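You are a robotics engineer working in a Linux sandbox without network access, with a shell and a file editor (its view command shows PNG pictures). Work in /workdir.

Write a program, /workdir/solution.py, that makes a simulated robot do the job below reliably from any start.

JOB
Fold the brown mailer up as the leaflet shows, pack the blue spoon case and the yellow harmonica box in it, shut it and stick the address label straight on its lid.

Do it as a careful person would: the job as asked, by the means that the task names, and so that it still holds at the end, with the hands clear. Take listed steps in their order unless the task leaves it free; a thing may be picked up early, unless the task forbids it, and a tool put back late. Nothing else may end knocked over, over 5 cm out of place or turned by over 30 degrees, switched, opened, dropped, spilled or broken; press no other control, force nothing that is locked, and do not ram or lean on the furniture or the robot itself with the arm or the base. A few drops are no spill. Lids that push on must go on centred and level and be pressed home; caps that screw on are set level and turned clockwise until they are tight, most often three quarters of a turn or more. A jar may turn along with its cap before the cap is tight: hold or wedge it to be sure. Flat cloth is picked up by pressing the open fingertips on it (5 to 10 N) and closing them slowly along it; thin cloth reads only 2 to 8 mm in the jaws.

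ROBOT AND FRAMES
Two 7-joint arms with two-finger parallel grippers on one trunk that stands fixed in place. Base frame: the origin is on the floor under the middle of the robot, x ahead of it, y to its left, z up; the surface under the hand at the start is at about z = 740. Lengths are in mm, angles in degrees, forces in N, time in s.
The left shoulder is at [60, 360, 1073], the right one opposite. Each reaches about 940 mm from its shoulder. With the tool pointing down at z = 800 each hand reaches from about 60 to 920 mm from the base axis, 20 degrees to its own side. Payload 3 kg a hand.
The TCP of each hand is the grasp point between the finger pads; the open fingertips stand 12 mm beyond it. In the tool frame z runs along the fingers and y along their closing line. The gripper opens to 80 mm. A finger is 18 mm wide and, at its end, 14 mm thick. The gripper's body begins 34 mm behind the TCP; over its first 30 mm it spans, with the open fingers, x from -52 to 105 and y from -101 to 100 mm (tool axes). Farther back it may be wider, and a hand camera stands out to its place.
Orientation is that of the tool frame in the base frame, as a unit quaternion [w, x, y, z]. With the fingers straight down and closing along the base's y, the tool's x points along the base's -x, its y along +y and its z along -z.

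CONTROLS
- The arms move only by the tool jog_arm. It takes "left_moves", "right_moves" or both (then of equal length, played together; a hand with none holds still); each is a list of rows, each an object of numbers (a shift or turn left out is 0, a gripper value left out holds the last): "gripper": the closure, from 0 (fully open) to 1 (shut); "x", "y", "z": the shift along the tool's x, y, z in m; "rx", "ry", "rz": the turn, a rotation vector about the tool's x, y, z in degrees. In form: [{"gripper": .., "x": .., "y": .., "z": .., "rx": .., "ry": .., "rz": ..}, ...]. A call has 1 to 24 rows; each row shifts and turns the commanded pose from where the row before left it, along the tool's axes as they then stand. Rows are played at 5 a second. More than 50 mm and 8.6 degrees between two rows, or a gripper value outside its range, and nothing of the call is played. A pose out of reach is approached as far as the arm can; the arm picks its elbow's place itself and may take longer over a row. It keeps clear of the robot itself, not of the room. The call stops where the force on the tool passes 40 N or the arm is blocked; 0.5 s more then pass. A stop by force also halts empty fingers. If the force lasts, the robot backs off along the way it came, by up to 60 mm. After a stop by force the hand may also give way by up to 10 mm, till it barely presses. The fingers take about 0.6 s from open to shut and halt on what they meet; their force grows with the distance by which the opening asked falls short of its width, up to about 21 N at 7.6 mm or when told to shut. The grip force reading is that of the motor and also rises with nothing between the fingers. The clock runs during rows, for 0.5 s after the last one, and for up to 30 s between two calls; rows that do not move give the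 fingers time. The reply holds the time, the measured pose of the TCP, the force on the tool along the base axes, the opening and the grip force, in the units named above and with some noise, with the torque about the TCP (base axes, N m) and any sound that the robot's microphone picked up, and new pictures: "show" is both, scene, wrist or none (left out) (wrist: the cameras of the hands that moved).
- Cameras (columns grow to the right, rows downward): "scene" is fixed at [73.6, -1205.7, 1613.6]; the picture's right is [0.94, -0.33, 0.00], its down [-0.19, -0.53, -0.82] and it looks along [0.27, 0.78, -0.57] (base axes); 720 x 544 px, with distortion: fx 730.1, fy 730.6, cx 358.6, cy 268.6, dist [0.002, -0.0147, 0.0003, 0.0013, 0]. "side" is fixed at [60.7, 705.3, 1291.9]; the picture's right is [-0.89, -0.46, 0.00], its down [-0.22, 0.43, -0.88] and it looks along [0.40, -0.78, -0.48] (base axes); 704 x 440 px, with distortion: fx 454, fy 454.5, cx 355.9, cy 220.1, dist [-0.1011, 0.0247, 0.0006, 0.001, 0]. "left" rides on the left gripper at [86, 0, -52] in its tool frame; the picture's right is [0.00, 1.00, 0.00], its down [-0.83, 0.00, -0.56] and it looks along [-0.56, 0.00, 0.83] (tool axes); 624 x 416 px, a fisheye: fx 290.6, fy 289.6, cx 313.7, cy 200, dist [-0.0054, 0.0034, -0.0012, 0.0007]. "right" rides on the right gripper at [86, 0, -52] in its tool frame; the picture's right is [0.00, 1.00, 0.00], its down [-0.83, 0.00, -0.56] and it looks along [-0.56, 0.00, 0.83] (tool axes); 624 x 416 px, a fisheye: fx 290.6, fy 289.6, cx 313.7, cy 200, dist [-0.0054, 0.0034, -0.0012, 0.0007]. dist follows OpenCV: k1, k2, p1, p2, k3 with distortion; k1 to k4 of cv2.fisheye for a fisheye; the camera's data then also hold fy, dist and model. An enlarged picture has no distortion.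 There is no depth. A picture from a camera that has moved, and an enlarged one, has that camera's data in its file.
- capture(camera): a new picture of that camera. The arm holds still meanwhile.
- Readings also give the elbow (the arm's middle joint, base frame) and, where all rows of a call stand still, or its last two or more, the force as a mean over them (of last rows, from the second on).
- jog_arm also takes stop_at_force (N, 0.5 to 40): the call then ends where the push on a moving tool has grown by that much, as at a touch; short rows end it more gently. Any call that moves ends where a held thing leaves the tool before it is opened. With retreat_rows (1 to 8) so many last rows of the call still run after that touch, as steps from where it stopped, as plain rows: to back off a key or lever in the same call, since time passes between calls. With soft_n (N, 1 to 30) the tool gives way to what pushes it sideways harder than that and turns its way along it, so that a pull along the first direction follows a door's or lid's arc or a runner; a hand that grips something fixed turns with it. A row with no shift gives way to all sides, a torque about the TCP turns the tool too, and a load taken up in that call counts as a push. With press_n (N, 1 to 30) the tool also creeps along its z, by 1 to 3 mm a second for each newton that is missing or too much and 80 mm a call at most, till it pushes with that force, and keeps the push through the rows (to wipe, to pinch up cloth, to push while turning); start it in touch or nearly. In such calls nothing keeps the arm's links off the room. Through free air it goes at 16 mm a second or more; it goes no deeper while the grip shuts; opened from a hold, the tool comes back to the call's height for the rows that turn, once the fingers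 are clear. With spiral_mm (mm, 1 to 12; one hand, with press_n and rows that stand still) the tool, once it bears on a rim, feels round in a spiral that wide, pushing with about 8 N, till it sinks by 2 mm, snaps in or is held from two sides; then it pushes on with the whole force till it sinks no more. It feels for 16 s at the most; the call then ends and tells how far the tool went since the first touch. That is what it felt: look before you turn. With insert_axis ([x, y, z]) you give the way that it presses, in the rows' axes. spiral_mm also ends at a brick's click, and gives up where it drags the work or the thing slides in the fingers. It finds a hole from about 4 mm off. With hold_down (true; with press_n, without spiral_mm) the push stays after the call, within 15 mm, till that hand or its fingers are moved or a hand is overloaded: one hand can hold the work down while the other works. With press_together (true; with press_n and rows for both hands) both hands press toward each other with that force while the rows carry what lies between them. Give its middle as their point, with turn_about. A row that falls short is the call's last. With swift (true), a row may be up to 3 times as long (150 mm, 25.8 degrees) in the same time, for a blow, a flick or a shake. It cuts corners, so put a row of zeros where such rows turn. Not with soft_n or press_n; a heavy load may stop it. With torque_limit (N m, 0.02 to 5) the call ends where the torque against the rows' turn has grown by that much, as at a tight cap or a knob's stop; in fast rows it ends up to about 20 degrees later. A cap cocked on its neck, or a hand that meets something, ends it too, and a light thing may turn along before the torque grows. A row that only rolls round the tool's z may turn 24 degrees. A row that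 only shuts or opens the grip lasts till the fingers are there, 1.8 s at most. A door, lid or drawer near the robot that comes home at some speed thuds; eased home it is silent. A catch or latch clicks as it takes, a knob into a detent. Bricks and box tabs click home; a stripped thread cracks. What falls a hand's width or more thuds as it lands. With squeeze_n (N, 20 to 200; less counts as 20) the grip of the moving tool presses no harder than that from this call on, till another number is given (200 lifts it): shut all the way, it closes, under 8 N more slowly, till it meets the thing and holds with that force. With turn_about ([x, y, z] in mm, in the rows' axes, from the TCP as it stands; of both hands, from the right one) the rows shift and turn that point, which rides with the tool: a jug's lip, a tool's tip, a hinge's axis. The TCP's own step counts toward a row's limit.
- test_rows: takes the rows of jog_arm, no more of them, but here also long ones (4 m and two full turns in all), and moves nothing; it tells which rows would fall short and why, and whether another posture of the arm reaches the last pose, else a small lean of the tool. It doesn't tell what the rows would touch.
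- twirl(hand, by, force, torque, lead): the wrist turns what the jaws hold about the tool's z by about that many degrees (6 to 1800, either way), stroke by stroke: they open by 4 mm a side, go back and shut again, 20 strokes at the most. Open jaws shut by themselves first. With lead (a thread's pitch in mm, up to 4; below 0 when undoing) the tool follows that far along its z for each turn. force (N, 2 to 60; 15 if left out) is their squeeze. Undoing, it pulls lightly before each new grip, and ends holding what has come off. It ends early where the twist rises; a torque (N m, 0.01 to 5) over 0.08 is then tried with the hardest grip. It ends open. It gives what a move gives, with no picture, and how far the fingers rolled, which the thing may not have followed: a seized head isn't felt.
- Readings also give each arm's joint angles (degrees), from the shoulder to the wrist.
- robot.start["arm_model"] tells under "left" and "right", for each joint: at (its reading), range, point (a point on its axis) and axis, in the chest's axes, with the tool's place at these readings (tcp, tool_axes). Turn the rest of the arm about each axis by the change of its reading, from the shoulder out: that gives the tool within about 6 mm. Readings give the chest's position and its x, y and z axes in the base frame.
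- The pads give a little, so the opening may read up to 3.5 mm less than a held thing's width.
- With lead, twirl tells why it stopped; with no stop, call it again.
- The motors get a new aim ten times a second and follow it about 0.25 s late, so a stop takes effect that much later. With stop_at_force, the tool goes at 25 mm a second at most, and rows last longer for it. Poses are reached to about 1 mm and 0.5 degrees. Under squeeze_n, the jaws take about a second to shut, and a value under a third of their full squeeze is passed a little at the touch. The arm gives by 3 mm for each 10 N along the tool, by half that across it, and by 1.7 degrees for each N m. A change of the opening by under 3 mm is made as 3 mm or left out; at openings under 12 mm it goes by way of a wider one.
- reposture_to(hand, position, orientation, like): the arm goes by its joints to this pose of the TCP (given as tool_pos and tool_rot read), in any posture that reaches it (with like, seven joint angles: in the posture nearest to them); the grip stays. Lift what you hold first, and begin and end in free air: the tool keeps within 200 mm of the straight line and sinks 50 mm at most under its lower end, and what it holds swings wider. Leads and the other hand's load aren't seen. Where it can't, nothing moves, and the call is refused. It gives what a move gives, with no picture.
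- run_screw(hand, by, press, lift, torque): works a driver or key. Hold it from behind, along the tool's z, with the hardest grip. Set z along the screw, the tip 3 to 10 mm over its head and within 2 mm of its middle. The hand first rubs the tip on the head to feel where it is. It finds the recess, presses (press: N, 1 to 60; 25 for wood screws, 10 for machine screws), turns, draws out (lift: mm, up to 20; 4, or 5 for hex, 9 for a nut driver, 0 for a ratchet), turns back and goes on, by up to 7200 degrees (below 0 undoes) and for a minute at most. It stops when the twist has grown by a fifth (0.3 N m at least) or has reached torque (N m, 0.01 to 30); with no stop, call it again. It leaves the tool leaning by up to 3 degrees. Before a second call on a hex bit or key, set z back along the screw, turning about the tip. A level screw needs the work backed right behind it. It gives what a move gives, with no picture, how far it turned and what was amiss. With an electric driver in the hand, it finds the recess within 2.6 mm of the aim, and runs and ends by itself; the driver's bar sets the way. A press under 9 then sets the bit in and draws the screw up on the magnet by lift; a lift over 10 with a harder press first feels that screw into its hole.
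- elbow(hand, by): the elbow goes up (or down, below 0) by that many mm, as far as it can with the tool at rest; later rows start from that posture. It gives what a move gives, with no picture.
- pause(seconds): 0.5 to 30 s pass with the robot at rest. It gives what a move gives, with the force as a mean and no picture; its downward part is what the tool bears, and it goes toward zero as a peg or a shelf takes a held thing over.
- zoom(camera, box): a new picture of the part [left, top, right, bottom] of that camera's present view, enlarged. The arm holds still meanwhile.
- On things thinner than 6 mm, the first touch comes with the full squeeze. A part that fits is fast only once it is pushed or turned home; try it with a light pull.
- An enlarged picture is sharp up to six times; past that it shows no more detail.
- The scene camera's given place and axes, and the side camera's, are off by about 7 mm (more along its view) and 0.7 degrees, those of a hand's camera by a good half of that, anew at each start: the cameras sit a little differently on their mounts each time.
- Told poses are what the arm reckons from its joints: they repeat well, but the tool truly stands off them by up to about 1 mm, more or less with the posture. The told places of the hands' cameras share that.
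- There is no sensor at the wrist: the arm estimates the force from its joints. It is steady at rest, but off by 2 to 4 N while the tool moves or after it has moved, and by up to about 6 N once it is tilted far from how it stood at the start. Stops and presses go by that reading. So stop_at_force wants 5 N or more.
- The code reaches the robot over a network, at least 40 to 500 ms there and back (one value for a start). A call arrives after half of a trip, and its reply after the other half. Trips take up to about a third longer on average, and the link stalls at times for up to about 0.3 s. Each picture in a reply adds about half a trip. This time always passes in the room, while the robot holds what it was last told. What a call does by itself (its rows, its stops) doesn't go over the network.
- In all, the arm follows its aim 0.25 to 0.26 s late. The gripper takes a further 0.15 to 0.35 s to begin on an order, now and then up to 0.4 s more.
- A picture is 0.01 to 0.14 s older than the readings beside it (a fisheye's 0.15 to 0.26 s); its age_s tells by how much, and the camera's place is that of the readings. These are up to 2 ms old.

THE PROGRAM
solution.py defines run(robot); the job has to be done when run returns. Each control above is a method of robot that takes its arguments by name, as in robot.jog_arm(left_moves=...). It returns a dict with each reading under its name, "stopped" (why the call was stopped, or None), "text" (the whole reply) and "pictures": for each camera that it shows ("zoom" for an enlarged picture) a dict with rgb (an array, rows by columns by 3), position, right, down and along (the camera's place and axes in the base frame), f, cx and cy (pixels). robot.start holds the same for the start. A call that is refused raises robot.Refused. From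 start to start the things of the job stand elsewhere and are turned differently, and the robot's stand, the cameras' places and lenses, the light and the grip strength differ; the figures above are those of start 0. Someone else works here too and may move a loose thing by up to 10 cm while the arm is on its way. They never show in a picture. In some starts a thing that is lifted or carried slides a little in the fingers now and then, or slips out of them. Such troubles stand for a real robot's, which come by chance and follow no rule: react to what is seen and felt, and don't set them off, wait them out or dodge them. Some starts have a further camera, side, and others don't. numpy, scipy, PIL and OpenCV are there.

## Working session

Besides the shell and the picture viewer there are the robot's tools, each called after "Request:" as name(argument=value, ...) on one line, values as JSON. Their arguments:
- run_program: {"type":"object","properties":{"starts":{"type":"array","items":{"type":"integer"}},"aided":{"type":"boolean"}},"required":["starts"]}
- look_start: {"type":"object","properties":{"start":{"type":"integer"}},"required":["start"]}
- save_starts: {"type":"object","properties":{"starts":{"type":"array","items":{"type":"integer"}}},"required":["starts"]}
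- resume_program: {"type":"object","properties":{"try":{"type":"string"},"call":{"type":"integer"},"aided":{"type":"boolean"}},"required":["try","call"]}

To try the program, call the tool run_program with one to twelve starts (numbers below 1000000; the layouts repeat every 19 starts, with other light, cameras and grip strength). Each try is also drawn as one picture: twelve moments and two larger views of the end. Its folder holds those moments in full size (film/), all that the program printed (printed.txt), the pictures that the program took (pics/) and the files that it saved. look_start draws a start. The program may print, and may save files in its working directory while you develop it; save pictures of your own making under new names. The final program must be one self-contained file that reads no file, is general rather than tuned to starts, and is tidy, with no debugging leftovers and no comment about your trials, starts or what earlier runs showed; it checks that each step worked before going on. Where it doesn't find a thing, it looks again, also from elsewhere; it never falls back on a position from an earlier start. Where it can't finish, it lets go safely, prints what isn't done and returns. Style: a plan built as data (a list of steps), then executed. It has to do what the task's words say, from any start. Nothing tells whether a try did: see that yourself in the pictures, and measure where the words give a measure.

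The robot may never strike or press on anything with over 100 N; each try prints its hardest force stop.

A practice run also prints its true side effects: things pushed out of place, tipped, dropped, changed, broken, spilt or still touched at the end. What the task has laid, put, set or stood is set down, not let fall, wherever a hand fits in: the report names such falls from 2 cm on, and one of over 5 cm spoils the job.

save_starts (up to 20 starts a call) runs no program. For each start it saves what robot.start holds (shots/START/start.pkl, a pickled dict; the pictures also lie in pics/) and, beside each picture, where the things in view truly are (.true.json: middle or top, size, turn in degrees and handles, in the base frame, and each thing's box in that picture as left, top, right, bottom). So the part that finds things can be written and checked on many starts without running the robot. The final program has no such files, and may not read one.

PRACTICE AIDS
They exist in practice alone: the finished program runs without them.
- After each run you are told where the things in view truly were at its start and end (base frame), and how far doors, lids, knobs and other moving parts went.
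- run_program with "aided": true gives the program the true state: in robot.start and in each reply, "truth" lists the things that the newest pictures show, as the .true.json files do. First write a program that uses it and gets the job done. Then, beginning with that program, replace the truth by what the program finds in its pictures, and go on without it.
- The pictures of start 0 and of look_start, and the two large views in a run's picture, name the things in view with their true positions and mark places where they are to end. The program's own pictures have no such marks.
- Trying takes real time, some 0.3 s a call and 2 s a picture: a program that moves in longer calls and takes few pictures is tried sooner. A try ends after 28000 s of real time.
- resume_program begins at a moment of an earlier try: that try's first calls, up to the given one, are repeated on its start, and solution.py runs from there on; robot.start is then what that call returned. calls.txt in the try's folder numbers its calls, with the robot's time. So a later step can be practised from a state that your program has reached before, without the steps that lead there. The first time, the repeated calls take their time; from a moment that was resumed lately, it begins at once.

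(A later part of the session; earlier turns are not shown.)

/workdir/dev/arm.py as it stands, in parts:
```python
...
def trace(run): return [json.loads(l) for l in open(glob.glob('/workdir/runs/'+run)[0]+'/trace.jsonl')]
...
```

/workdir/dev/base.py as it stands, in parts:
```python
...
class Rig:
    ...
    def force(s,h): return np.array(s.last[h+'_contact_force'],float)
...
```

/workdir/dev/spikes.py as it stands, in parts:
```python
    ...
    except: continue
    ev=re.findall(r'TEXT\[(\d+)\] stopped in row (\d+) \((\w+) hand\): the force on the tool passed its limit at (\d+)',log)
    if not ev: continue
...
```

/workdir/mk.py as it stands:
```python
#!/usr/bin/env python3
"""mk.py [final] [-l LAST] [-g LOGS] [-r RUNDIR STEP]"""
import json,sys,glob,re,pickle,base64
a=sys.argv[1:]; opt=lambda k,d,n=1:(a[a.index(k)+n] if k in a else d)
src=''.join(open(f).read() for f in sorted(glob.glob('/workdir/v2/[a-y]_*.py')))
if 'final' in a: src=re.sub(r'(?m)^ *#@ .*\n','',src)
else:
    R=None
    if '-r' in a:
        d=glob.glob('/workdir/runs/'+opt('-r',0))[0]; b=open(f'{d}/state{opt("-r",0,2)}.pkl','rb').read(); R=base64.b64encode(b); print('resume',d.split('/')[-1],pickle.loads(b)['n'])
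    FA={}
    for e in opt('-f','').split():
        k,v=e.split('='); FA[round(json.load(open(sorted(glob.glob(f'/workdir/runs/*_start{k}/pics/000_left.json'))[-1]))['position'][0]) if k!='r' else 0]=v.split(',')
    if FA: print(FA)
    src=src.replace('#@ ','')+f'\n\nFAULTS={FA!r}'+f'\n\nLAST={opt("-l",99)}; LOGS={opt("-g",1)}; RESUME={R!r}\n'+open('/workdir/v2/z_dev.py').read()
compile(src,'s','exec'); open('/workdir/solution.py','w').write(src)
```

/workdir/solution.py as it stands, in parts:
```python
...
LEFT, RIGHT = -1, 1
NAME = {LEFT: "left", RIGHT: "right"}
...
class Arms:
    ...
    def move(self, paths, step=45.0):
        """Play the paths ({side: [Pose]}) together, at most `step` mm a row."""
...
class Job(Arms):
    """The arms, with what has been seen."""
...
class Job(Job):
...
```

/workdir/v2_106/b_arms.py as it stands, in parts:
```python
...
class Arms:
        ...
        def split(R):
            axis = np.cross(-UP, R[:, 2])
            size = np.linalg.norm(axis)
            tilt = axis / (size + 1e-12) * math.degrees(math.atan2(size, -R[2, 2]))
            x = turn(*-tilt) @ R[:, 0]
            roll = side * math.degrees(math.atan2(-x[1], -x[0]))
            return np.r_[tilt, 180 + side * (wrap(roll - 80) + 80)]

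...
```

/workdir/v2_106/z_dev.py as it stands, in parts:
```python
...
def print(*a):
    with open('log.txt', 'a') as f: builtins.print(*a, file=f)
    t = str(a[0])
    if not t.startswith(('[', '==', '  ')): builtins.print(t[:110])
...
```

View /tmp/v.png

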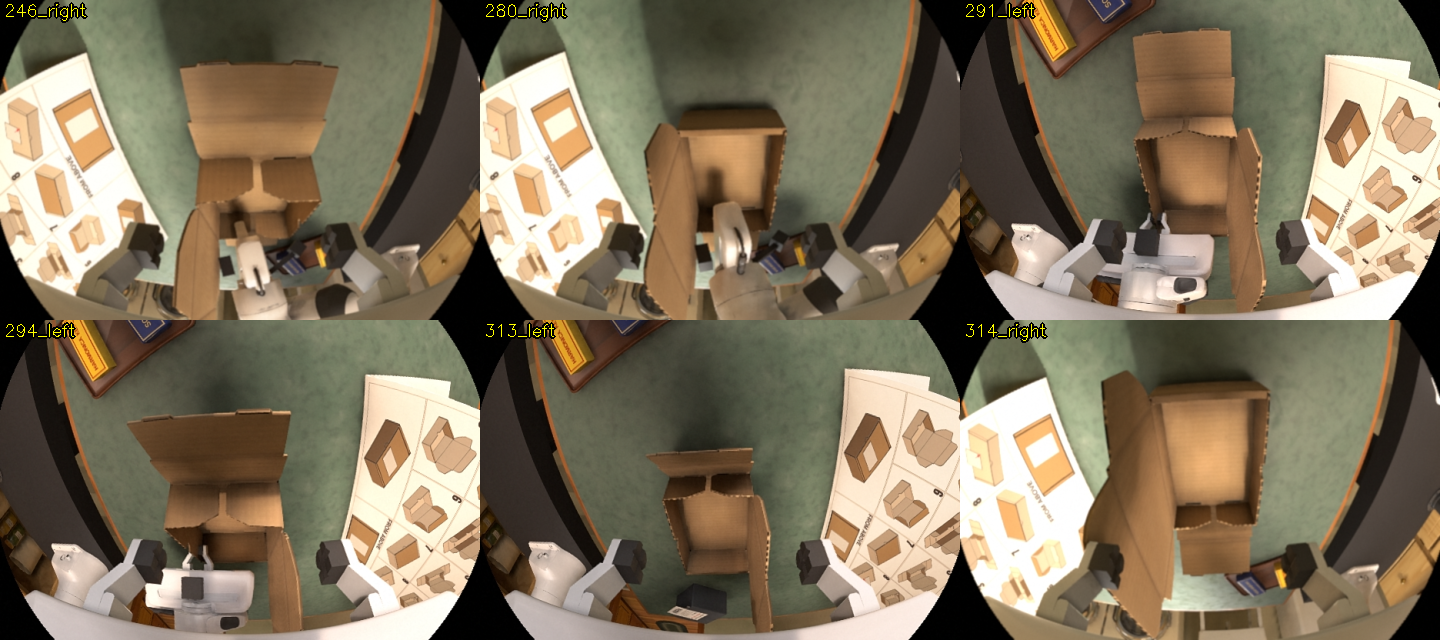

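Request:
run_program(starts=[102,100,101,95], aided=true)

```text
start 102: the program ran to its end; ended at 453 s after 252 calls; force stops 0; side effects: sold box front is still touched; picture: runs/107_start102/film.png
truly, at the start (base frame, mm): brown mailer middle [401.0, -54.0, 741.0], turned -136.0 degrees; blue spoon case middle [413.0, 251.0, 756.0], turned 121.0 degrees; brown mailer inside top [404.0, -56.0, 743.0], turned -136.0 degrees; yellow harmonica box middle [335.0, 210.0, 757.0], turned 114.0 degrees; address label middle [450.0, -449.0, 815.0], turned -122.0 degrees; brown mailer tuck flap middle [591.0, -250.0, 741.0], turned to -0.0 degrees (shut 90.0, open 0.0); label feeder middle [480.0, -468.0, 777.0], turned -122.0 degrees; brown mailer right lid wing middle [449.0, -267.0, 741.0], turned to 0.0 degrees (shut 90.0, open 0.0); brown mailer lid middle [530.0, -187.0, 741.0], turned to 0.0 degrees (shut 90.0, open 0.0); brown mailer left lid wing middle [613.0, -109.0, 741.0], turned to 0.0 degrees (shut 90.0, open 0.0); brown mailer back wall middle [466.0, -121.0, 741.0], turned to -0.0 degrees (shut 90.0, open 0.0); brown mailer left inner wall middle [543.0, 84.0, 741.0], turned to 0.0 degrees (shut 90.0, open 0.0); brown mailer right back ear middle [373.0, -209.0, 741.0], turned to 0.0 degrees (shut 90.0, open 0.0); brown mailer left wall top middle [520.0, 62.0, 741.0], turned to 0.0 degrees (shut 90.0, open 0.0); brown mailer left outer wall middle [496.0, 39.0, 741.0], turned to 0.0 degrees (shut 90.0, open 0.0); brown mailer left front ear middle [429.0, 102.0, 741.0], turned to -0.0 degrees (shut 90.0, open 0.0)
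truly, at the end (base frame, mm): brown mailer middle [523.0, -55.0, 742.0], turned -89.0 degrees; blue spoon case middle [413.0, 251.0, 756.0], turned 121.0 degrees; brown mailer inside top [527.0, -55.0, 743.0], turned -89.0 degrees; yellow harmonica box middle [335.0, 210.0, 757.0], turned 114.0 degrees; address label middle [450.0, -449.0, 815.0], turned -122.0 degrees; brown mailer right front ear middle [489.0, -155.0, 770.0], turned to 89.6 degrees (shut 90.0, open 0.0); brown mailer right inner wall middle [524.0, -151.0, 772.0], turned to 90.9 degrees (shut 90.0, open 0.0); brown mailer right wall top middle [524.0, -155.0, 801.0], turned to 88.4 degrees (shut 90.0, open 0.0); brown mailer right outer wall middle [525.0, -158.0, 771.0], turned to 89.5 degrees (shut 90.0, open 0.0); brown mailer front wall middle [459.0, -56.0, 771.0], turned to 90.0 degrees (shut 90.0, open 0.0); brown mailer right back ear middle [560.0, -154.0, 770.0], turned to 89.6 degrees (shut 90.0, open 0.0); brown mailer left lid wing middle [587.0, 60.0, 865.0], turned to -1.3 degrees (shut 90.0, open 0.0); brown mailer tuck flap middle [590.0, -53.0, 951.0], turned to -0.0 degrees (shut 90.0, open 0.0); brown mailer back wall middle [587.0, -53.0, 771.0], turned to 89.7 degrees (shut 90.0, open 0.0); brown mailer right lid wing middle [591.0, -167.0, 865.0], turned to -1.3 degrees (shut 90.0, open 0.0); brown mailer lid middle [588.0, -53.0, 863.0], turned to -0.9 degrees (shut 90.0, open 0.0)
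truly, parts that move: brown mailer tuck flap turns from 90 (shut) to 0 (open) degrees: -0 at the start, -0 to -0 on the way, -0 at the end; brown mailer right lid wing turns from 90 (shut) to 0 (open) degrees: 0 at the start, -1.5 to 0.6 on the way, -1.3 at the end; brown mailer lid turns from 90 (shut) to 0 (open) degrees: 0 at the start, -1.3 to 8.1 on the way, -0.9 at the end; brown mailer left lid wing turns from 90 (shut) to 0 (open) degrees: 0 at the start, -1.5 to 0.2 on the way, -1.3 at the end; brown mailer back wall turns from 90 (shut) to 0 (open) degrees: -0 at the start, -0 to 107.5 on the way, 89.7 at the end; brown mailer left inner wall turns from 90 (shut) to 0 (open) degrees: 0 at the start, 0 to 110.8 on the way, 93.7 at the end; brown mailer right back ear turns from 90 (shut) to 0 (open) degrees: 0 at the start, 0 to 155.2 on the way, 89.6 at the end; brown mailer left wall top turns from 90 (shut) to 0 (open) degrees: 0 at the start, 0 to 99.4 on the way, 85.5 at the end
The mailer is folded, packed, shut and labelled.

start 100: the program ran to its end; ended at 464 s after 228 calls; force stops 0; side effects: sold box front is still touched; picture: runs/107_start100/film.png
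truly, at the start (base frame, mm): brown mailer middle [354.0, -90.0, 741.0], turned -118.0 degrees; blue spoon case middle [344.0, 321.0, 756.0], turned -156.0 degrees; brown mailer inside top [357.0, -92.0, 743.0], turned -118.0 degrees; yellow harmonica box middle [376.0, 239.0, 757.0], turned -163.0 degrees; address label middle [327.0, -431.0, 815.0], turned -115.0 degrees; brown mailer tuck flap middle [595.0, -220.0, 741.0], turned to -0.0 degrees (shut 90.0, open 0.0); brown mailer lid middle [517.0, -178.0, 741.0], turned to 0.0 degrees (shut 90.0, open 0.0); brown mailer right lid wing middle [465.0, -279.0, 741.0], turned to 0.0 degrees (shut 90.0, open 0.0); brown mailer left lid wing middle [573.0, -79.0, 741.0], turned to 0.0 degrees (shut 90.0, open 0.0); brown mailer back wall middle [436.0, -135.0, 741.0], turned to -0.0 degrees (shut 90.0, open 0.0); brown mailer right back ear middle [374.0, -247.0, 741.0], turned to 0.0 degrees (shut 90.0, open 0.0); brown mailer left inner wall middle [448.0, 84.0, 741.0], turned to 0.0 degrees (shut 90.0, open 0.0); sold tray middle [360.0, 280.0, 745.0], turned -159.0 degrees; label feeder middle [359.0, -447.0, 777.0], turned -115.0 degrees; brown mailer left wall top middle [433.0, 56.0, 741.0], turned to 0.0 degrees (shut 90.0, open 0.0); mailer leaflet middle [866.0, -44.0, 873.0], turned -91.0 degrees
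truly, at the end (base frame, mm): brown mailer middle [526.0, -1.0, 742.0], turned -91.0 degrees; blue spoon case middle [344.0, 321.0, 756.0], turned -156.0 degrees; brown mailer inside top [530.0, -1.0, 743.0], turned -91.0 degrees; yellow harmonica box middle [376.0, 239.0, 757.0], turned -163.0 degrees; address label middle [327.0, -431.0, 815.0], turned -115.0 degrees; brown mailer right front ear middle [490.0, -101.0, 770.0], turned to 89.6 degrees (shut 90.0, open 0.0); brown mailer right inner wall middle [525.0, -98.0, 772.0], turned to 91.0 degrees (shut 90.0, open 0.0); brown mailer right wall top middle [525.0, -101.0, 801.0], turned to 88.3 degrees (shut 90.0, open 0.0); brown mailer right outer wall middle [525.0, -105.0, 771.0], turned to 89.5 degrees (shut 90.0, open 0.0); brown mailer front wall middle [462.0, 0.0, 771.0], turned to 90.0 degrees (shut 90.0, open 0.0); brown mailer right back ear middle [560.0, -102.0, 770.0], turned to 89.6 degrees (shut 90.0, open 0.0); brown mailer left lid wing middle [593.0, 112.0, 865.0], turned to -1.2 degrees (shut 90.0, open 0.0); brown mailer back wall middle [590.0, -2.0, 771.0], turned to 90.2 degrees (shut 90.0, open 0.0); brown mailer tuck flap middle [593.0, -2.0, 951.0], turned to 0.1 degrees (shut 90.0, open 0.0); brown mailer right lid wing middle [590.0, -116.0, 865.0], turned to -1.3 degrees (shut 90.0, open 0.0); brown mailer lid middle [591.0, -2.0, 863.0], turned to -1.1 degrees (shut 90.0, open 0.0)
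truly, parts that move: brown mailer tuck flap turns from 90 (shut) to 0 (open) degrees: -0 at the start, -0 to 0.1 on the way, 0.1 at the end; brown mailer lid turns from 90 (shut) to 0 (open) degrees: 0 at the start, -1.6 to 7.9 on the way, -1.1 at the end; brown mailer right lid wing turns from 90 (shut) to 0 (open) degrees: 0 at the start, -1.5 to 0.4 on the way, -1.3 at the end; brown mailer left lid wing turns from 90 (shut) to 0 (open) degrees: 0 at the start, -1.5 to 0.1 on the way, -1.2 at the end; brown mailer back wall turns from 90 (shut) to 0 (open) degrees: -0 at the start, -0 to 107.4 on the way, 90.2 at the end; brown mailer right back ear turns from 90 (shut) to 0 (open) degrees: 0 at the start, 0 to 153.6 on the way, 89.6 at the end; brown mailer left inner wall turns from 90 (shut) to 0 (open) degrees: 0 at the start, 0 to 106 on the way, 90.8 at the end; brown mailer left wall top turns from 90 (shut) to 0 (open) degrees: 0 at the start, 0 to 99.4 on the way, 88.5 at the end
The mailer is folded, packed, shut and labelled.

start 101: the program ran to its end; ended at 490 s after 245 calls; force stops 0; side effects: sold box front is still touched; picture: runs/107_start101/film.png
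truly, at the start (base frame, mm): brown mailer middle [393.0, -62.0, 741.0], turned -81.0 degrees; blue spoon case middle [615.0, 371.0, 756.0], turned 49.0 degrees; brown mailer inside top [397.0, -61.0, 743.0], turned -81.0 degrees; yellow harmonica box middle [552.0, 432.0, 757.0], turned 42.0 degrees; address label middle [463.0, -417.0, 815.0], turned -91.0 degrees; brown mailer right lid wing middle [596.0, -143.0, 741.0], turned to 0.0 degrees (shut 90.0, open 0.0); brown mailer right back ear middle [505.0, -174.0, 741.0], turned to 0.0 degrees (shut 90.0, open 0.0); sold tray middle [584.0, 402.0, 745.0], turned 46.0 degrees; label feeder middle [499.0, -418.0, 777.0], turned -91.0 degrees; brown mailer left lid wing middle [559.0, 81.0, 741.0], turned to 0.0 degrees (shut 90.0, open 0.0); brown mailer right inner wall middle [425.0, -257.0, 741.0], turned to 0.0 degrees (shut 90.0, open 0.0); brown mailer right wall top middle [420.0, -226.0, 741.0], turned to 0.0 degrees (shut 90.0, open 0.0); brown mailer left back ear middle [463.0, 80.0, 741.0], turned to 0.0 degrees (shut 90.0, open 0.0); brown mailer right outer wall middle [415.0, -193.0, 741.0], turned to 0.0 degrees (shut 90.0, open 0.0); brown mailer lid middle [576.0, -31.0, 741.0], turned to 0.0 degrees (shut 90.0, open 0.0); brown mailer tuck flap middle [663.0, -17.0, 741.0], turned to -0.0 degrees (shut 90.0, open 0.0)
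truly, at the end (base frame, mm): brown mailer middle [519.0, 0.0, 742.0], turned -89.0 degrees; blue spoon case middle [615.0, 371.0, 756.0], turned 49.0 degrees; brown mailer inside top [523.0, 0.0, 743.0], turned -89.0 degrees; yellow harmonica box middle [552.0, 432.0, 757.0], turned 42.0 degrees; address label middle [463.0, -417.0, 815.0], turned -91.0 degrees; brown mailer right front ear middle [486.0, -101.0, 770.0], turned to 89.6 degrees (shut 90.0, open 0.0); brown mailer right inner wall middle [521.0, -96.0, 772.0], turned to 90.2 degrees (shut 90.0, open 0.0); brown mailer right wall top middle [521.0, -100.0, 801.0], turned to 89.1 degrees (shut 90.0, open 0.0); brown mailer right outer wall middle [521.0, -103.0, 771.0], turned to 89.5 degrees (shut 90.0, open 0.0); brown mailer front wall middle [455.0, -2.0, 771.0], turned to 90.2 degrees (shut 90.0, open 0.0); brown mailer right back ear middle [557.0, -99.0, 770.0], turned to 89.6 degrees (shut 90.0, open 0.0); brown mailer left lid wing middle [582.0, 115.0, 865.0], turned to -1.3 degrees (shut 90.0, open 0.0); brown mailer tuck flap middle [586.0, 2.0, 951.0], turned to -0.0 degrees (shut 90.0, open 0.0); brown mailer back wall middle [583.0, 2.0, 771.0], turned to 89.7 degrees (shut 90.0, open 0.0); brown mailer right lid wing middle [587.0, -112.0, 865.0], turned to -1.3 degrees (shut 90.0, open 0.0); brown mailer lid middle [584.0, 2.0, 863.0], turned to -0.8 degrees (shut 90.0, open 0.0)
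truly, parts that move: brown mailer right lid wing turns from 90 (shut) to 0 (open) degrees: 0 at the start, -1.5 to 0.4 on the way, -1.3 at the end; brown mailer right back ear turns from 90 (shut) to 0 (open) degrees: 0 at the start, 0 to 154.9 on the way, 89.6 at the end; brown mailer left lid wing turns from 90 (shut) to 0 (open) degrees: 0 at the start, -1.5 to 0.5 on the way, -1.3 at the end; brown mailer right inner wall turns from 90 (shut) to 0 (open) degrees: 0 at the start, 0 to 103.6 on the way, 90.2 at the end; brown mailer right wall top turns from 90 (shut) to 0 (open) degrees: 0 at the start, 0 to 99.4 on the way, 89.1 at the end; brown mailer left back ear turns from 90 (shut) to 0 (open) degrees: 0 at the start, 0 to 155.3 on the way, 89.6 at the end; brown mailer right outer wall turns from 90 (shut) to 0 (open) degrees: 0 at the start, 0 to 90.4 on the way, 89.5 at the end; brown mailer lid turns from 90 (shut) to 0 (open) degrees: 0 at the start, -1.4 to 8.2 on the way, -0.8 at the end
The mailer is folded, packed, shut and labelled.

start 95: the program ran to its end; ended at 495 s after 248 calls; force stops 0; side effects: sold box front is still touched; picture: runs/107_start95/film.png
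truly, at the start (base frame, mm): brown mailer middle [456.0, -197.0, 741.0], turned -41.0 degrees; blue spoon case middle [379.0, 305.0, 756.0], turned -179.0 degrees; brown mailer inside top [458.0, -194.0, 743.0], turned -41.0 degrees; yellow harmonica box middle [376.0, 217.0, 757.0], turned 174.0 degrees; address label middle [412.0, -521.0, 815.0], turned -59.0 degrees; brown mailer right front ear middle [492.0, -351.0, 741.0], turned to -0.0 degrees (shut 90.0, open 0.0); brown mailer front wall middle [394.0, -268.0, 741.0], turned to 0.0 degrees (shut 90.0, open 0.0); label feeder middle [442.0, -503.0, 777.0], turned -59.0 degrees; brown mailer tuck flap middle [636.0, 9.0, 741.0], turned to -0.0 degrees (shut 90.0, open 0.0); brown mailer right outer wall middle [556.0, -285.0, 741.0], turned to 0.0 degrees (shut 90.0, open 0.0); brown mailer left lid wing middle [493.0, 18.0, 741.0], turned to 0.0 degrees (shut 90.0, open 0.0); brown mailer right wall top middle [581.0, -307.0, 741.0], turned to 0.0 degrees (shut 90.0, open 0.0); brown mailer right inner wall middle [605.0, -328.0, 741.0], turned to 0.0 degrees (shut 90.0, open 0.0); brown mailer lid middle [578.0, -58.0, 741.0], turned to 0.0 degrees (shut 90.0, open 0.0); brown mailer left front ear middle [298.0, -182.0, 741.0], turned to -0.0 degrees (shut 90.0, open 0.0); brown mailer right back ear middle [613.0, -213.0, 741.0], turned to 0.0 degrees (shut 90.0, open 0.0)
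truly, at the end (base frame, mm): brown mailer middle [526.0, -3.0, 742.0], turned -91.0 degrees; blue spoon case middle [379.0, 305.0, 756.0], turned -179.0 degrees; brown mailer inside top [530.0, -3.0, 743.0], turned -91.0 degrees; yellow harmonica box middle [376.0, 217.0, 757.0], turned 174.0 degrees; address label middle [412.0, -521.0, 815.0], turned -59.0 degrees; brown mailer right inner wall middle [525.0, -99.0, 772.0], turned to 91.6 degrees (shut 90.0, open 0.0); brown mailer right wall top middle [525.0, -103.0, 801.0], turned to 87.7 degrees (shut 90.0, open 0.0); brown mailer right outer wall middle [525.0, -106.0, 771.0], turned to 89.5 degrees (shut 90.0, open 0.0); brown mailer front wall middle [462.0, -2.0, 771.0], turned to 90.1 degrees (shut 90.0, open 0.0); brown mailer right back ear middle [560.0, -103.0, 770.0], turned to 89.6 degrees (shut 90.0, open 0.0); brown mailer left lid wing middle [592.0, 111.0, 865.0], turned to -1.3 degrees (shut 90.0, open 0.0); brown mailer back wall middle [590.0, -3.0, 771.0], turned to 89.9 degrees (shut 90.0, open 0.0); brown mailer tuck flap middle [592.0, -3.0, 951.0], turned to 0.0 degrees (shut 90.0, open 0.0); brown mailer right lid wing middle [590.0, -117.0, 865.0], turned to -1.3 degrees (shut 90.0, open 0.0); brown mailer lid middle [590.0, -3.0, 863.0], turned to -0.7 degrees (shut 90.0, open 0.0); brown mailer left front ear middle [491.0, 98.0, 770.0], turned to 89.6 degrees (shut 90.0, open 0.0)
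truly, parts that move: brown mailer right front ear turns from 90 (shut) to 0 (open) degrees: -0 at the start, -64.2 to 155.9 on the way, 89.6 at the end; brown mailer front wall turns from 90 (shut) to 0 (open) degrees: 0 at the start, 0 to 156.8 on the way, 90.1 at the end; brown mailer tuck flap turns from 90 (shut) to 0 (open) degrees: -0 at the start, -0 to -0 on the way, 0 at the end; brown mailer right outer wall turns from 90 (shut) to 0 (open) degrees: 0 at the start, 0 to 90.4 on the way, 89.5 at the end; brown mailer left lid wing turns from 90 (shut) to 0 (open) degrees: 0 at the start, -1.5 to 0.4 on the way, -1.3 at the end; brown mailer right wall top turns from 90 (shut) to 0 (open) degrees: 0 at the start, 0 to 99.4 on the way, 87.7 at the end; brown mailer right inner wall turns from 90 (shut) to 0 (open) degrees: 0 at the start, 0 to 109.6 on the way, 91.6 at the end; brown mailer lid turns from 90 (shut) to 0 (open) degrees: 0 at the start, -0.9 to 8.2 on the way, -0.7 at the end
The mailer is folded, packed, shut and labelled.
```

```bash
cd /workdir; for r in 9[0-9] 10[0-7]; do :; done; grep -H "passed its limit" runs/9[5-9]_*/printed.txt runs/10[0-7]_*/printed.txt | sed 's/runs\///; s/\/printed.txt//; s/the force on the tool passed its limit//; s/(the readings.*//' | cut -c1-120; ls runs | sed 's/_.*//' | sort -n | uniq -c | tail -14 | tr '\n' ';'
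```

```text
105_start83:fold the right side: stopped in row 1 (right hand):  at 40 N (the readin
105_start83:fold the right side: stopped in row 1 (right hand):  at 40 N (the readin
105_start83:fold the right side: stopped in row 1 (right hand):  at 40 N (the readin
105_start84:fold the left side: stopped in row 1 (left hand):  at 40 N 
105_start84:fold the left side: stopped in row 1 (left hand):  at 40 N 
105_start84:fold the left side: stopped in row 1 (left hand):  at 40 N 
105_start86:fold the right side: stopped in row 1 (right hand):  at 40 N (the readin
105_start89:raise the front wall: stopped in row 6 (left hand):  at 40 N (the readin
106_start100:fold the right side: stopped in row 8 (right hand):  at 47 N 
106_start100:fold the right side: stopped in row 20 (right hand):  at 41 N 
106_start101:lay the blank square: stopped in row 5 (left hand):  at 40 N 
106_start101:lay the blank square: stopped in row 5 (left hand):  at 40 N 
106_start102:lay the blank square: stopped in row 5 (right hand):  at 40 N 
106_start102:turn in the left ears: stopped in row 7 (left hand):  at 40 N 
106_start102:fold the left side: stopped in row 6 (left hand):  at 48 N 
106_start102:fold the left side: stopped in row 2 (right hand):  at 44 N 
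106_start95:raise the front wall: stopped in row 11 (right hand):  at 40 N 
106_start95:pack the harmonica box: stopped in row 5 (left hand):  at 40 N 
      1 094;      1 095;     12 096;      1 097;      1 098;      1 099;      1 100;      1 101;      1 102;      1 103;      1 104;     10 105;     12 106;      4 107;grep: runs/9[5-9]_*/printed.txt: No such file or directory
```

```bash
cd /workdir; for s in 102 101; do echo == $s; paste <(head -52 runs/106_start$s/calls.txt) <(head -52 runs/107_start$s/calls.txt) <(python3 -c "
import json
for l in open('runs/107_start$s/trace.jsonl').readlines()[:52]:
    n,c,w,L,R=json.loads(l); print(n,[x for x in w if x.split(':')[0] not in('move','go','call','run','<module>')][-1], [round(x) for x in L[2]],[round(x) for x in R[2]])") | sed -n '18,44p'; done
```

```text
== 102
18 27.2 s reposture_to	18 27.0 s reposture_to	18 untwist:175 [2, 0, 0] [-1, 2, 0]
19 28.3 s pause	19 28.1 s pause	19 wait:160 [1, 0, 0] [-1, 1, 1]
20 28.4 s capture	20 28.2 s capture	20 photograph:601 [1, 0, 0] [-1, 1, 1]
21 28.5 s capture	21 28.3 s capture	21 photograph:601 [1, 0, 0] [-1, 1, 1]
22 31.5 s jog_arm	22 31.2 s jog_arm	22 travel:257 [1, 0, -1] [0, 2, 1]
23 32.5 s jog_arm	23 32.2 s jog_arm	23 press:278 [0, 0, 0] [-2, 0, 2]
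24 34.0 s jog_arm	24 33.8 s jog_arm	24 press:282 [-1, 2, 4] [-3, 0, 7]
25 35.2 s jog_arm	25 34.6 s jog_arm	25 drag:766 [1, 0, 0] [-2, 1, 1]
26 38.4 s jog_arm	26 35.5 s jog_arm	26 drag:770 [2, 1, 0] [0, -2, 2]
27 39.6 s jog_arm	27 37.9 s jog_arm	27 drag:770 [0, 2, 0] [0, -1, 2]
28 42.8 s jog_arm	28 39.9 s jog_arm	28 drag:770 [2, 1, 0] [-1, 0, 1]
29 44.9 s jog_arm	29 41.3 s jog_arm	29 drag:770 [2, 2, 0] [-1, -2, 1]
30 45.8 s reposture_to	30 42.5 s jog_arm	30 drag:772 [1, 0, -1] [0, 0, 1]
31 46.7 s reposture_to	31 45.1 s jog_arm	31 travel:257 [1, 0, 0] [0, -1, 1]
32 47.8 s pause	32 46.1 s pause	32 wait:160 [1, 0, 0] [0, -1, 1]
33 47.8 s capture	33 46.2 s capture	33 photograph:601 [1, 0, 0] [0, -1, 1]
34 48.0 s capture	34 46.4 s capture	34 photograph:601 [1, 0, 0] [0, -1, 1]
35 50.4 s jog_arm	35 51.4 s jog_arm	35 travel:257 [1, 0, 0] [0, 2, 0]
36 51.3 s reposture_to	36 52.4 s jog_arm	36 raise_front:833 [1, 1, 0] [-1, 2, 0]
37 52.1 s reposture_to	37 55.0 s jog_arm	37 raise_front:834 [0, 5, 14] [-6, -2, 20]
38 53.2 s pause	38 56.6 s jog_arm	38 prise_front:800 [2, 1, 3] [-6, -2, 21]
39 53.3 s capture	39 57.4 s jog_arm	39 prise_front:803 [2, 1, 3] [-6, -2, 21]
40 53.4 s capture	40 58.1 s jog_arm	40 prise_front:803 [2, 1, 3] [-6, -2, 21]
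41 56.5 s jog_arm	41 58.9 s jog_arm	41 prise_front:803 [1, 0, 1] [-7, -2, 21]
42 57.4 s jog_arm	42 59.7 s jog_arm	42 prise_front:803 [1, 0, 1] [-6, -2, 21]
43 59.0 s jog_arm	43 60.5 s jog_arm	43 prise_front:803 [1, 0, 1] [-6, -2, 21]
44 59.8 s jog_arm	44 61.3 s jog_arm	44 prise_front:803 [1, 0, 1] [-6, -2, 21]
== 101
18 31.3 s pause	18 31.2 s pause	18 wait:160 [0, 0, 0] [0, 1, -1]
19 31.6 s capture	19 31.4 s capture	19 photograph:601 [0, 0, 0] [0, 1, -1]
20 32.0 s capture	20 31.9 s capture	20 photograph:601 [0, 0, 0] [0, 1, -1]
21 35.3 s jog_arm	21 35.1 s jog_arm	21 travel:257 [0, 0, 1] [0, 1, 0]
22 36.5 s jog_arm	22 36.3 s jog_arm	22 press:278 [0, 0, 2] [1, 0, 0]
23 38.3 s jog_arm	23 38.1 s jog_arm	23 press:282 [0, 1, 5] [-1, 0, 4]
24 39.7 s jog_arm	24 39.1 s jog_arm	24 drag:766 [0, 0, 2] [0, 0, -1]
25 43.1 s jog_arm	25 40.2 s jog_arm	25 drag:770 [0, 1, 0] [0, 0, -1]
26 44.5 s jog_arm	26 42.2 s jog_arm	26 drag:770 [-1, 1, 1] [0, -2, -1]
27 47.8 s jog_arm	27 44.2 s jog_arm	27 drag:770 [0, 0, 1] [3, 1, 2]
28 50.2 s jog_arm	28 46.7 s jog_arm	28 drag:770 [0, 1, 1] [4, 1, 6]
29 51.3 s reposture_to	29 48.1 s jog_arm	29 drag:772 [0, 0, -1] [1, 0, -2]
30 52.5 s pause	30 51.0 s jog_arm	30 travel:257 [-1, 0, 0] [0, 1, -1]
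31 52.8 s capture	31 52.0 s reposture_to	31 untwist:175 [-1, 0, 0] [0, 1, -1]
32 53.2 s capture	32 53.3 s pause	32 wait:160 [-1, 0, 0] [0, 1, -1]
33 56.0 s jog_arm	33 53.6 s capture	33 photograph:601 [-1, 0, 0] [0, 1, -1]
34 57.0 s reposture_to	34 54.0 s capture	34 photograph:601 [-1, 0, 0] [0, 1, -1]
35 58.3 s pause	35 57.2 s jog_arm	35 travel:257 [-1, 0, 1] [0, -1, 1]
36 58.6 s capture	36 58.4 s jog_arm	36 press:278 [-1, 1, 1] [0, -1, 1]
37 59.0 s capture	37 60.2 s jog_arm	37 press:282 [-1, 1, 4] [0, -1, 3]
38 62.3 s jog_arm	38 61.2 s jog_arm	38 press:282 [0, 1, 4] [-1, -1, 6]
39 63.5 s jog_arm	39 62.2 s jog_arm	39 drag:766 [0, 0, 0] [1, 0, -1]
40 65.3 s jog_arm	40 63.3 s jog_arm	40 drag:770 [0, 0, 0] [1, -1, 0]
41 71.1 s jog_arm	41 64.7 s jog_arm	41 drag:770 [0, 0, 0] [1, 0, -1]
42 74.5 s jog_arm	42 66.1 s jog_arm	42 drag:770 [-1, 0, 1] [1, 0, -1]
43 75.8 s jog_arm	43 67.7 s jog_arm	43 drag:770 [0, 0, 0] [1, -1, -1]
44 79.2 s jog_arm	44 69.0 s jog_arm	44 drag:772 [1, 0, 0] [1, 0, -1]
```

```bash
cd /workdir; cat > dev/peek.py <<'E'
def run(robot):
    s = robot.start
    print('\n'.join(l[:200] for l in s['text'].split('\n') if not l.startswith(('truth','chest'))))
    for c in ('scene','side','left','right'):
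        try: robot.capture(camera=c)
        except robot.Refused: pass
E
cp dev/peek.py solution.py; python3 - <<'E'
import json
for l in open('/workdir/runs/107_start101/trace.jsonl').readlines()[20:24]:
    print(l[:420])
E
```

```text
[21, "jog_arm", ["lay_square:781", "drag:762", "travel:257", "move:198"], [[507.1, 102.3, 767.3], [0.002, 0.643, 0.766, 0.002], [-0.4, -0.3, 0.9], 0.0, [7.4, 31.0, 19.0, 131.0, -27.7, 21.5, -30.2]], [[553.3, -181.4, 766.5], [0.002, 0.763, -0.647, 0.002], [0.4, 0.6, -0.5], 0.0, [8.2, 30.4, 9.9, 129.9, -14.9, 20.9, -68.7]]]

[22, "jog_arm", ["lay_square:781", "drag:763", "press:278", "move:198"], [[507.1, 102.4, 756.3], [0.002, 0.643, 0.765, 0.002], [-0.1, 0.4, 2.1], 0.0, [8.3, 32.6, 17.9, 130.4, -28.7, 20.4, -29.5]], [[553.3, -181.0, 755.5], [0.002, 0.763, -0.647, 0.002], [1.0, 0.4, 0.0], 0.0, [8.8, 32.0, 9.3, 129.3, -15.5, 19.8, -68.2]]]

[23, "jog_arm", ["lay_square:781", "drag:763", "press:282", "move:198"], [[507.5, 102.8, 752.4], [0.002, 0.643, 0.765, 0.002], [-0.1, 0.8, 5.4], 0.0, [8.5, 33.2, 17.5, 130.1, -29.0, 20.1, -29.4]], [[553.1, -180.6, 752.7], [0.002, 0.763, -0.646, 0.002], [-1.3, -0.2, 4.0], 0.0, [8.8, 32.5, 9.1, 129.2, -15.7, 19.4, -68.1]]]

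[24, "jog_arm", ["run:1537", "lay_square:781", "drag:766", "move:198"], [[507.1, 102.9, 754.4], [0.002, 0.643, 0.765, 0.002], [0.0, 0.0, 1.7], 0.0, [8.4, 32.8, 17.7, 130.3, -28.8, 20.2, -29.4]], [[553.3, -180.8, 753.5], [0.002, 0.763, -0.647, 0.002], [0.4, 0.3, -0.7], 0.0, [8.8, 32.3, 9.2, 129.2, -15.6, 19.6, -68.1]]]
```

Request:
resume_program(try="106_start101", call=23)

```text
start 101: the program ran to its end; ended at 40 s after 4 calls; force stops 1, the hardest at 40 N; side effects: none; picture: runs/108_start101/film.png
truly, at the start (base frame, mm): brown mailer middle [393.0, -62.0, 741.0], turned -81.0 degrees; blue spoon case middle [615.0, 371.0, 756.0], turned 49.0 degrees; brown mailer inside top [397.0, -61.0, 743.0], turned -81.0 degrees; yellow harmonica box middle [552.0, 432.0, 757.0], turned 42.0 degrees; address label middle [463.0, -417.0, 815.0], turned -91.0 degrees; brown mailer right lid wing middle [596.0, -143.0, 741.0], turned to 0.0 degrees (shut 90.0, open 0.0); brown mailer right back ear middle [505.0, -174.0, 741.0], turned to 0.0 degrees (shut 90.0, open 0.0); sold tray middle [584.0, 402.0, 745.0], turned 46.0 degrees; label feeder middle [499.0, -418.0, 777.0], turned -91.0 degrees; brown mailer left lid wing middle [559.0, 81.0, 741.0], turned to 0.0 degrees (shut 90.0, open 0.0); brown mailer right inner wall middle [425.0, -257.0, 741.0], turned to 0.0 degrees (shut 90.0, open 0.0); brown mailer right wall top middle [420.0, -226.0, 741.0], turned to 0.0 degrees (shut 90.0, open 0.0); brown mailer left back ear middle [463.0, 80.0, 741.0], turned to 0.0 degrees (shut 90.0, open 0.0); brown mailer right outer wall middle [415.0, -193.0, 741.0], turned to 0.0 degrees (shut 90.0, open 0.0); brown mailer lid middle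 [576.0, -31.0, 741.0], turned to 0.0 degrees (shut 90.0, open 0.0); brown mailer tuck flap middle [663.0, -17.0, 741.0], turned to -0.0 degrees (shut 90.0, open 0.0)
truly, at the end (base frame, mm): brown mailer middle [393.0, -62.0, 741.0], turned -81.0 degrees; blue spoon case middle [615.0, 371.0, 756.0], turned 49.0 degrees; brown mailer inside top [397.0, -61.0, 743.0], turned -81.0 degrees; address label middle [463.0, -417.0, 815.0], turned -91.0 degrees; brown mailer left back ear middle [463.0, 80.0, 741.0], turned to 0.0 degrees (shut 90.0, open 0.0); brown mailer right back ear middle [505.0, -174.0, 741.0], turned to 0.0 degrees (shut 90.0, open 0.0); brown mailer left lid wing middle [559.0, 81.0, 741.0], turned to 0.0 degrees (shut 90.0, open 0.0); brown mailer right lid wing middle [596.0, -143.0, 741.0], turned to 0.0 degrees (shut 90.0, open 0.0); brown mailer right outer wall middle [415.0, -193.0, 741.0], turned to 0.0 degrees (shut 90.0, open 0.0); brown mailer left outer wall middle [371.0, 69.0, 741.0], turned to 0.0 degrees (shut 90.0, open 0.0); brown mailer right wall top middle [420.0, -226.0, 741.0], turned to 0.0 degrees (shut 90.0, open 0.0); brown mailer left wall top middle [365.0, 102.0, 741.0], turned to 0.0 degrees (shut 90.0, open 0.0); brown mailer right inner wall middle [425.0, -257.0, 741.0], turned to 0.0 degrees (shut 90.0, open 0.0); brown mailer left inner wall middle [360.0, 133.0, 741.0], turned to 0.0 degrees (shut 90.0, open 0.0); brown mailer back wall middle [485.0, -47.0, 741.0], turned to -0.0 degrees (shut 90.0, open 0.0); brown mailer lid middle [576.0, -31.0, 741.0], turned to 0.0 degrees (shut 90.0, open 0.0)
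truly, parts that move: brown mailer right lid wing turns from 90 (shut) to 0 (open) degrees: 0 at the start, 0 to 0 on the way, 0 at the end; brown mailer right back ear turns from 90 (shut) to 0 (open) degrees: 0 at the start, 0 to 0 on the way, 0 at the end; brown mailer left lid wing turns from 90 (shut) to 0 (open) degrees: 0 at the start, 0 to 0 on the way, 0 at the end; brown mailer right inner wall turns from 90 (shut) to 0 (open) degrees: 0 at the start, 0 to 0 on the way, 0 at the end; brown mailer right wall top turns from 90 (shut) to 0 (open) degrees: 0 at the start, 0 to 0 on the way, 0 at the end; brown mailer left back ear turns from 90 (shut) to 0 (open) degrees: 0 at the start, 0 to 0 on the way, 0 at the end; brown mailer right outer wall turns from 90 (shut) to 0 (open) degrees: 0 at the start, 0 to 0 on the way, 0 at the end; brown mailer lid turns from 90 (shut) to 0 (open) degrees: 0 at the start, 0 to 0 on the way, 0 at the end
time: 38.3
left_tool_pos: [506.2, 102.4, 752.6]
left_tool_rot: [-0.001, 0.645, 0.764, 0.001]
left_contact_force: [-0.6, -0.3, 1.7]
left_ft_torque: [0.01, -0.01, 0.17]
left_width: 0.0
left_grasp_force: 20.9
left_joint angles: [8.3, 33.1, 17.8, 130.1, -29.1, 20.5, -29.5]
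left_elbow: [292.0, 300.0, 1295.1]
right_tool_pos: [553.1, -181.9, 752.9]
right_tool_rot: [0.001, 0.762, -0.647, 0.001]
right_contact_force: [0.0, 0.4, 1.5]
right_ft_torque: [-0.06, 0.11, -0.02]
right_width: 0.0
right_grasp_force: 21.3
right_joint angles: [9.0, 32.4, 8.9, 129.3, -15.1, 19.3, -68.5]
right_elbow: [293.1, -310.0, 1296.1]
left joints allow a turn about the tool's z of: [200.0, -210.0]
right joints allow a turn about the tool's z of: [240.0, -170.0]
stops so far: 1, the hardest at 40 N
stopped in row 5 (left hand): the force on the tool passed its limit at 40 N (the readings are from after the stop); the commanded pose is now the measured one
```

```bash
cd /workdir; ./mk.py final; cp solution.py /tmp/base.py; cat >> solution.py <<'E'


def run(robot):
    job = Job(robot)
    home = dict(job.aim)
    rng = np.random.default_rng(0)
    def at(d, j=(0,0)): return {s: [home[s]._replace(p=home[s].p + (j[0], j[1], d), width=0)] for s in NAME}
    for step in (1, 2, 0.5):
        out = []
        for k in range(10):
            j = rng.normal(0, 0.4, 2) if k else (0, 0)
            job.move(at(0, j), step=2)
            try:
                job.move(at(-5, j), step=step)
                out.append('%.0f/%.0f' % (job.force(LEFT)[2], job.force(RIGHT)[2]))
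            except Trouble as t:
                out.append('STOP ' + re.sub(r'the force.*limit', '', str(t))[11:42])
        print(step, *out)
E
```

```text
(no output)
```

Request:
resume_program(try="106_start101", call=22)

```text
start 101: the program ran to its end; ended at 137 s after 60 calls; force stops 4, the hardest at 40 N; side effects: none; picture: runs/109_start101/film.png
truly, at the start (base frame, mm): brown mailer middle [393.0, -62.0, 741.0], turned -81.0 degrees; blue spoon case middle [615.0, 371.0, 756.0], turned 49.0 degrees; brown mailer inside top [397.0, -61.0, 743.0], turned -81.0 degrees; yellow harmonica box middle [552.0, 432.0, 757.0], turned 42.0 degrees; address label middle [463.0, -417.0, 815.0], turned -91.0 degrees; brown mailer right lid wing middle [596.0, -143.0, 741.0], turned to 0.0 degrees (shut 90.0, open 0.0); brown mailer right back ear middle [505.0, -174.0, 741.0], turned to 0.0 degrees (shut 90.0, open 0.0); sold tray middle [584.0, 402.0, 745.0], turned 46.0 degrees; label feeder middle [499.0, -418.0, 777.0], turned -91.0 degrees; brown mailer left lid wing middle [559.0, 81.0, 741.0], turned to 0.0 degrees (shut 90.0, open 0.0); brown mailer right inner wall middle [425.0, -257.0, 741.0], turned to 0.0 degrees (shut 90.0, open 0.0); brown mailer right wall top middle [420.0, -226.0, 741.0], turned to 0.0 degrees (shut 90.0, open 0.0); brown mailer left back ear middle [463.0, 80.0, 741.0], turned to 0.0 degrees (shut 90.0, open 0.0); brown mailer right outer wall middle [415.0, -193.0, 741.0], turned to 0.0 degrees (shut 90.0, open 0.0); brown mailer lid middle [576.0, -31.0, 741.0], turned to 0.0 degrees (shut 90.0, open 0.0); brown mailer tuck flap middle [663.0, -17.0, 741.0], turned to -0.0 degrees (shut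 90.0, open 0.0)
truly, at the end (base frame, mm): brown mailer middle [393.0, -62.0, 741.0], turned -81.0 degrees; blue spoon case middle [615.0, 371.0, 756.0], turned 49.0 degrees; brown mailer inside top [397.0, -61.0, 743.0], turned -81.0 degrees; yellow harmonica box middle [552.0, 432.0, 757.0], turned 42.0 degrees; address label middle [463.0, -417.0, 815.0], turned -91.0 degrees; brown mailer right back ear middle [505.0, -173.0, 742.0], turned to 0.1 degrees (shut 90.0, open 0.0); brown mailer left back ear middle [463.0, 80.0, 741.0], turned to 0.0 degrees (shut 90.0, open 0.0); brown mailer left lid wing middle [558.0, 81.0, 742.0], turned to 0.0 degrees (shut 90.0, open 0.0); brown mailer right lid wing middle [596.0, -143.0, 742.0], turned to 0.0 degrees (shut 90.0, open 0.0); brown mailer right outer wall middle [415.0, -193.0, 741.0], turned to 0.0 degrees (shut 90.0, open 0.0); brown mailer left outer wall middle [371.0, 69.0, 741.0], turned to 0.0 degrees (shut 90.0, open 0.0); brown mailer right wall top middle [420.0, -225.0, 741.0], turned to 0.0 degrees (shut 90.0, open 0.0); brown mailer left wall top middle [365.0, 102.0, 741.0], turned to 0.0 degrees (shut 90.0, open 0.0); brown mailer right inner wall middle [425.0, -257.0, 741.0], turned to 0.0 degrees (shut 90.0, open 0.0); brown mailer left inner wall middle [360.0, 134.0, 741.0], turned to 0.0 degrees (shut 90.0, open 0.0); brown mailer back wall middle [485.0, -46.0, 741.0], turned to 0.0 degrees (shut 90.0, open 0.0)
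truly, parts that move: brown mailer right lid wing turns from 90 (shut) to 0 (open) degrees: 0 at the start, 0 to 0 on the way, 0 at the end; brown mailer right back ear turns from 90 (shut) to 0 (open) degrees: 0 at the start, 0 to 0.1 on the way, 0.1 at the end; brown mailer left lid wing turns from 90 (shut) to 0 (open) degrees: 0 at the start, 0 to 0 on the way, 0 at the end; brown mailer right inner wall turns from 90 (shut) to 0 (open) degrees: 0 at the start, 0 to 0 on the way, 0 at the end; brown mailer right wall top turns from 90 (shut) to 0 (open) degrees: 0 at the start, 0 to 0 on the way, 0 at the end; brown mailer left back ear turns from 90 (shut) to 0 (open) degrees: 0 at the start, 0 to 0 on the way, 0 at the end; brown mailer right outer wall turns from 90 (shut) to 0 (open) degrees: 0 at the start, 0 to 0 on the way, 0 at the end; brown mailer lid turns from 90 (shut) to 0 (open) degrees: 0 at the start, 0 to 0 on the way, 0 at the end
1 4/6 3/5 4/6 2/3 1/3 3/2 0/2 2/3 2/2 1/4
2 STOP row 3 (right hand):  at 40 N (t 4/4 4/2 4/4 STOP row 3 (left hand):  at 40 N (th STOP row 3 (right hand):  at 40 N (t 4/3 STOP row 3 (left hand):  at 40 N (th 4/3 4/1
0.5 5/3 3/2 4/3 3/2 3/2 3/2 4/2 4/1 4/0 4/-0
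```

```bash
cd /workdir; cat > dev/peek.py <<'E'
def run(robot):
    s = robot.start
    print('\n'.join(l[:160] for l in s['text'].split('\n') if not l.startswith(('truth','chest')) and 'elbow' not in l and 'allow' not in l))
    T = {}
    for c in ('scene','side','left','right'):
        try: r = robot.capture(camera=c)
        except robot.Refused: continue
        t = r.get('truth') or []
        if isinstance(t, dict): t = t.get('things', t)
        for x in t: T[x['name']] = x
    print('; '.join(f"{k[13:]}={v['now']}" for k, v in T.items() if 'now' in v)); m = T.get('brown mailer'); print(m and (m['centre'], m['yaw'], m.get('tilt')))
E
cp dev/peek.py solution.py
```

```text
(no output)
```

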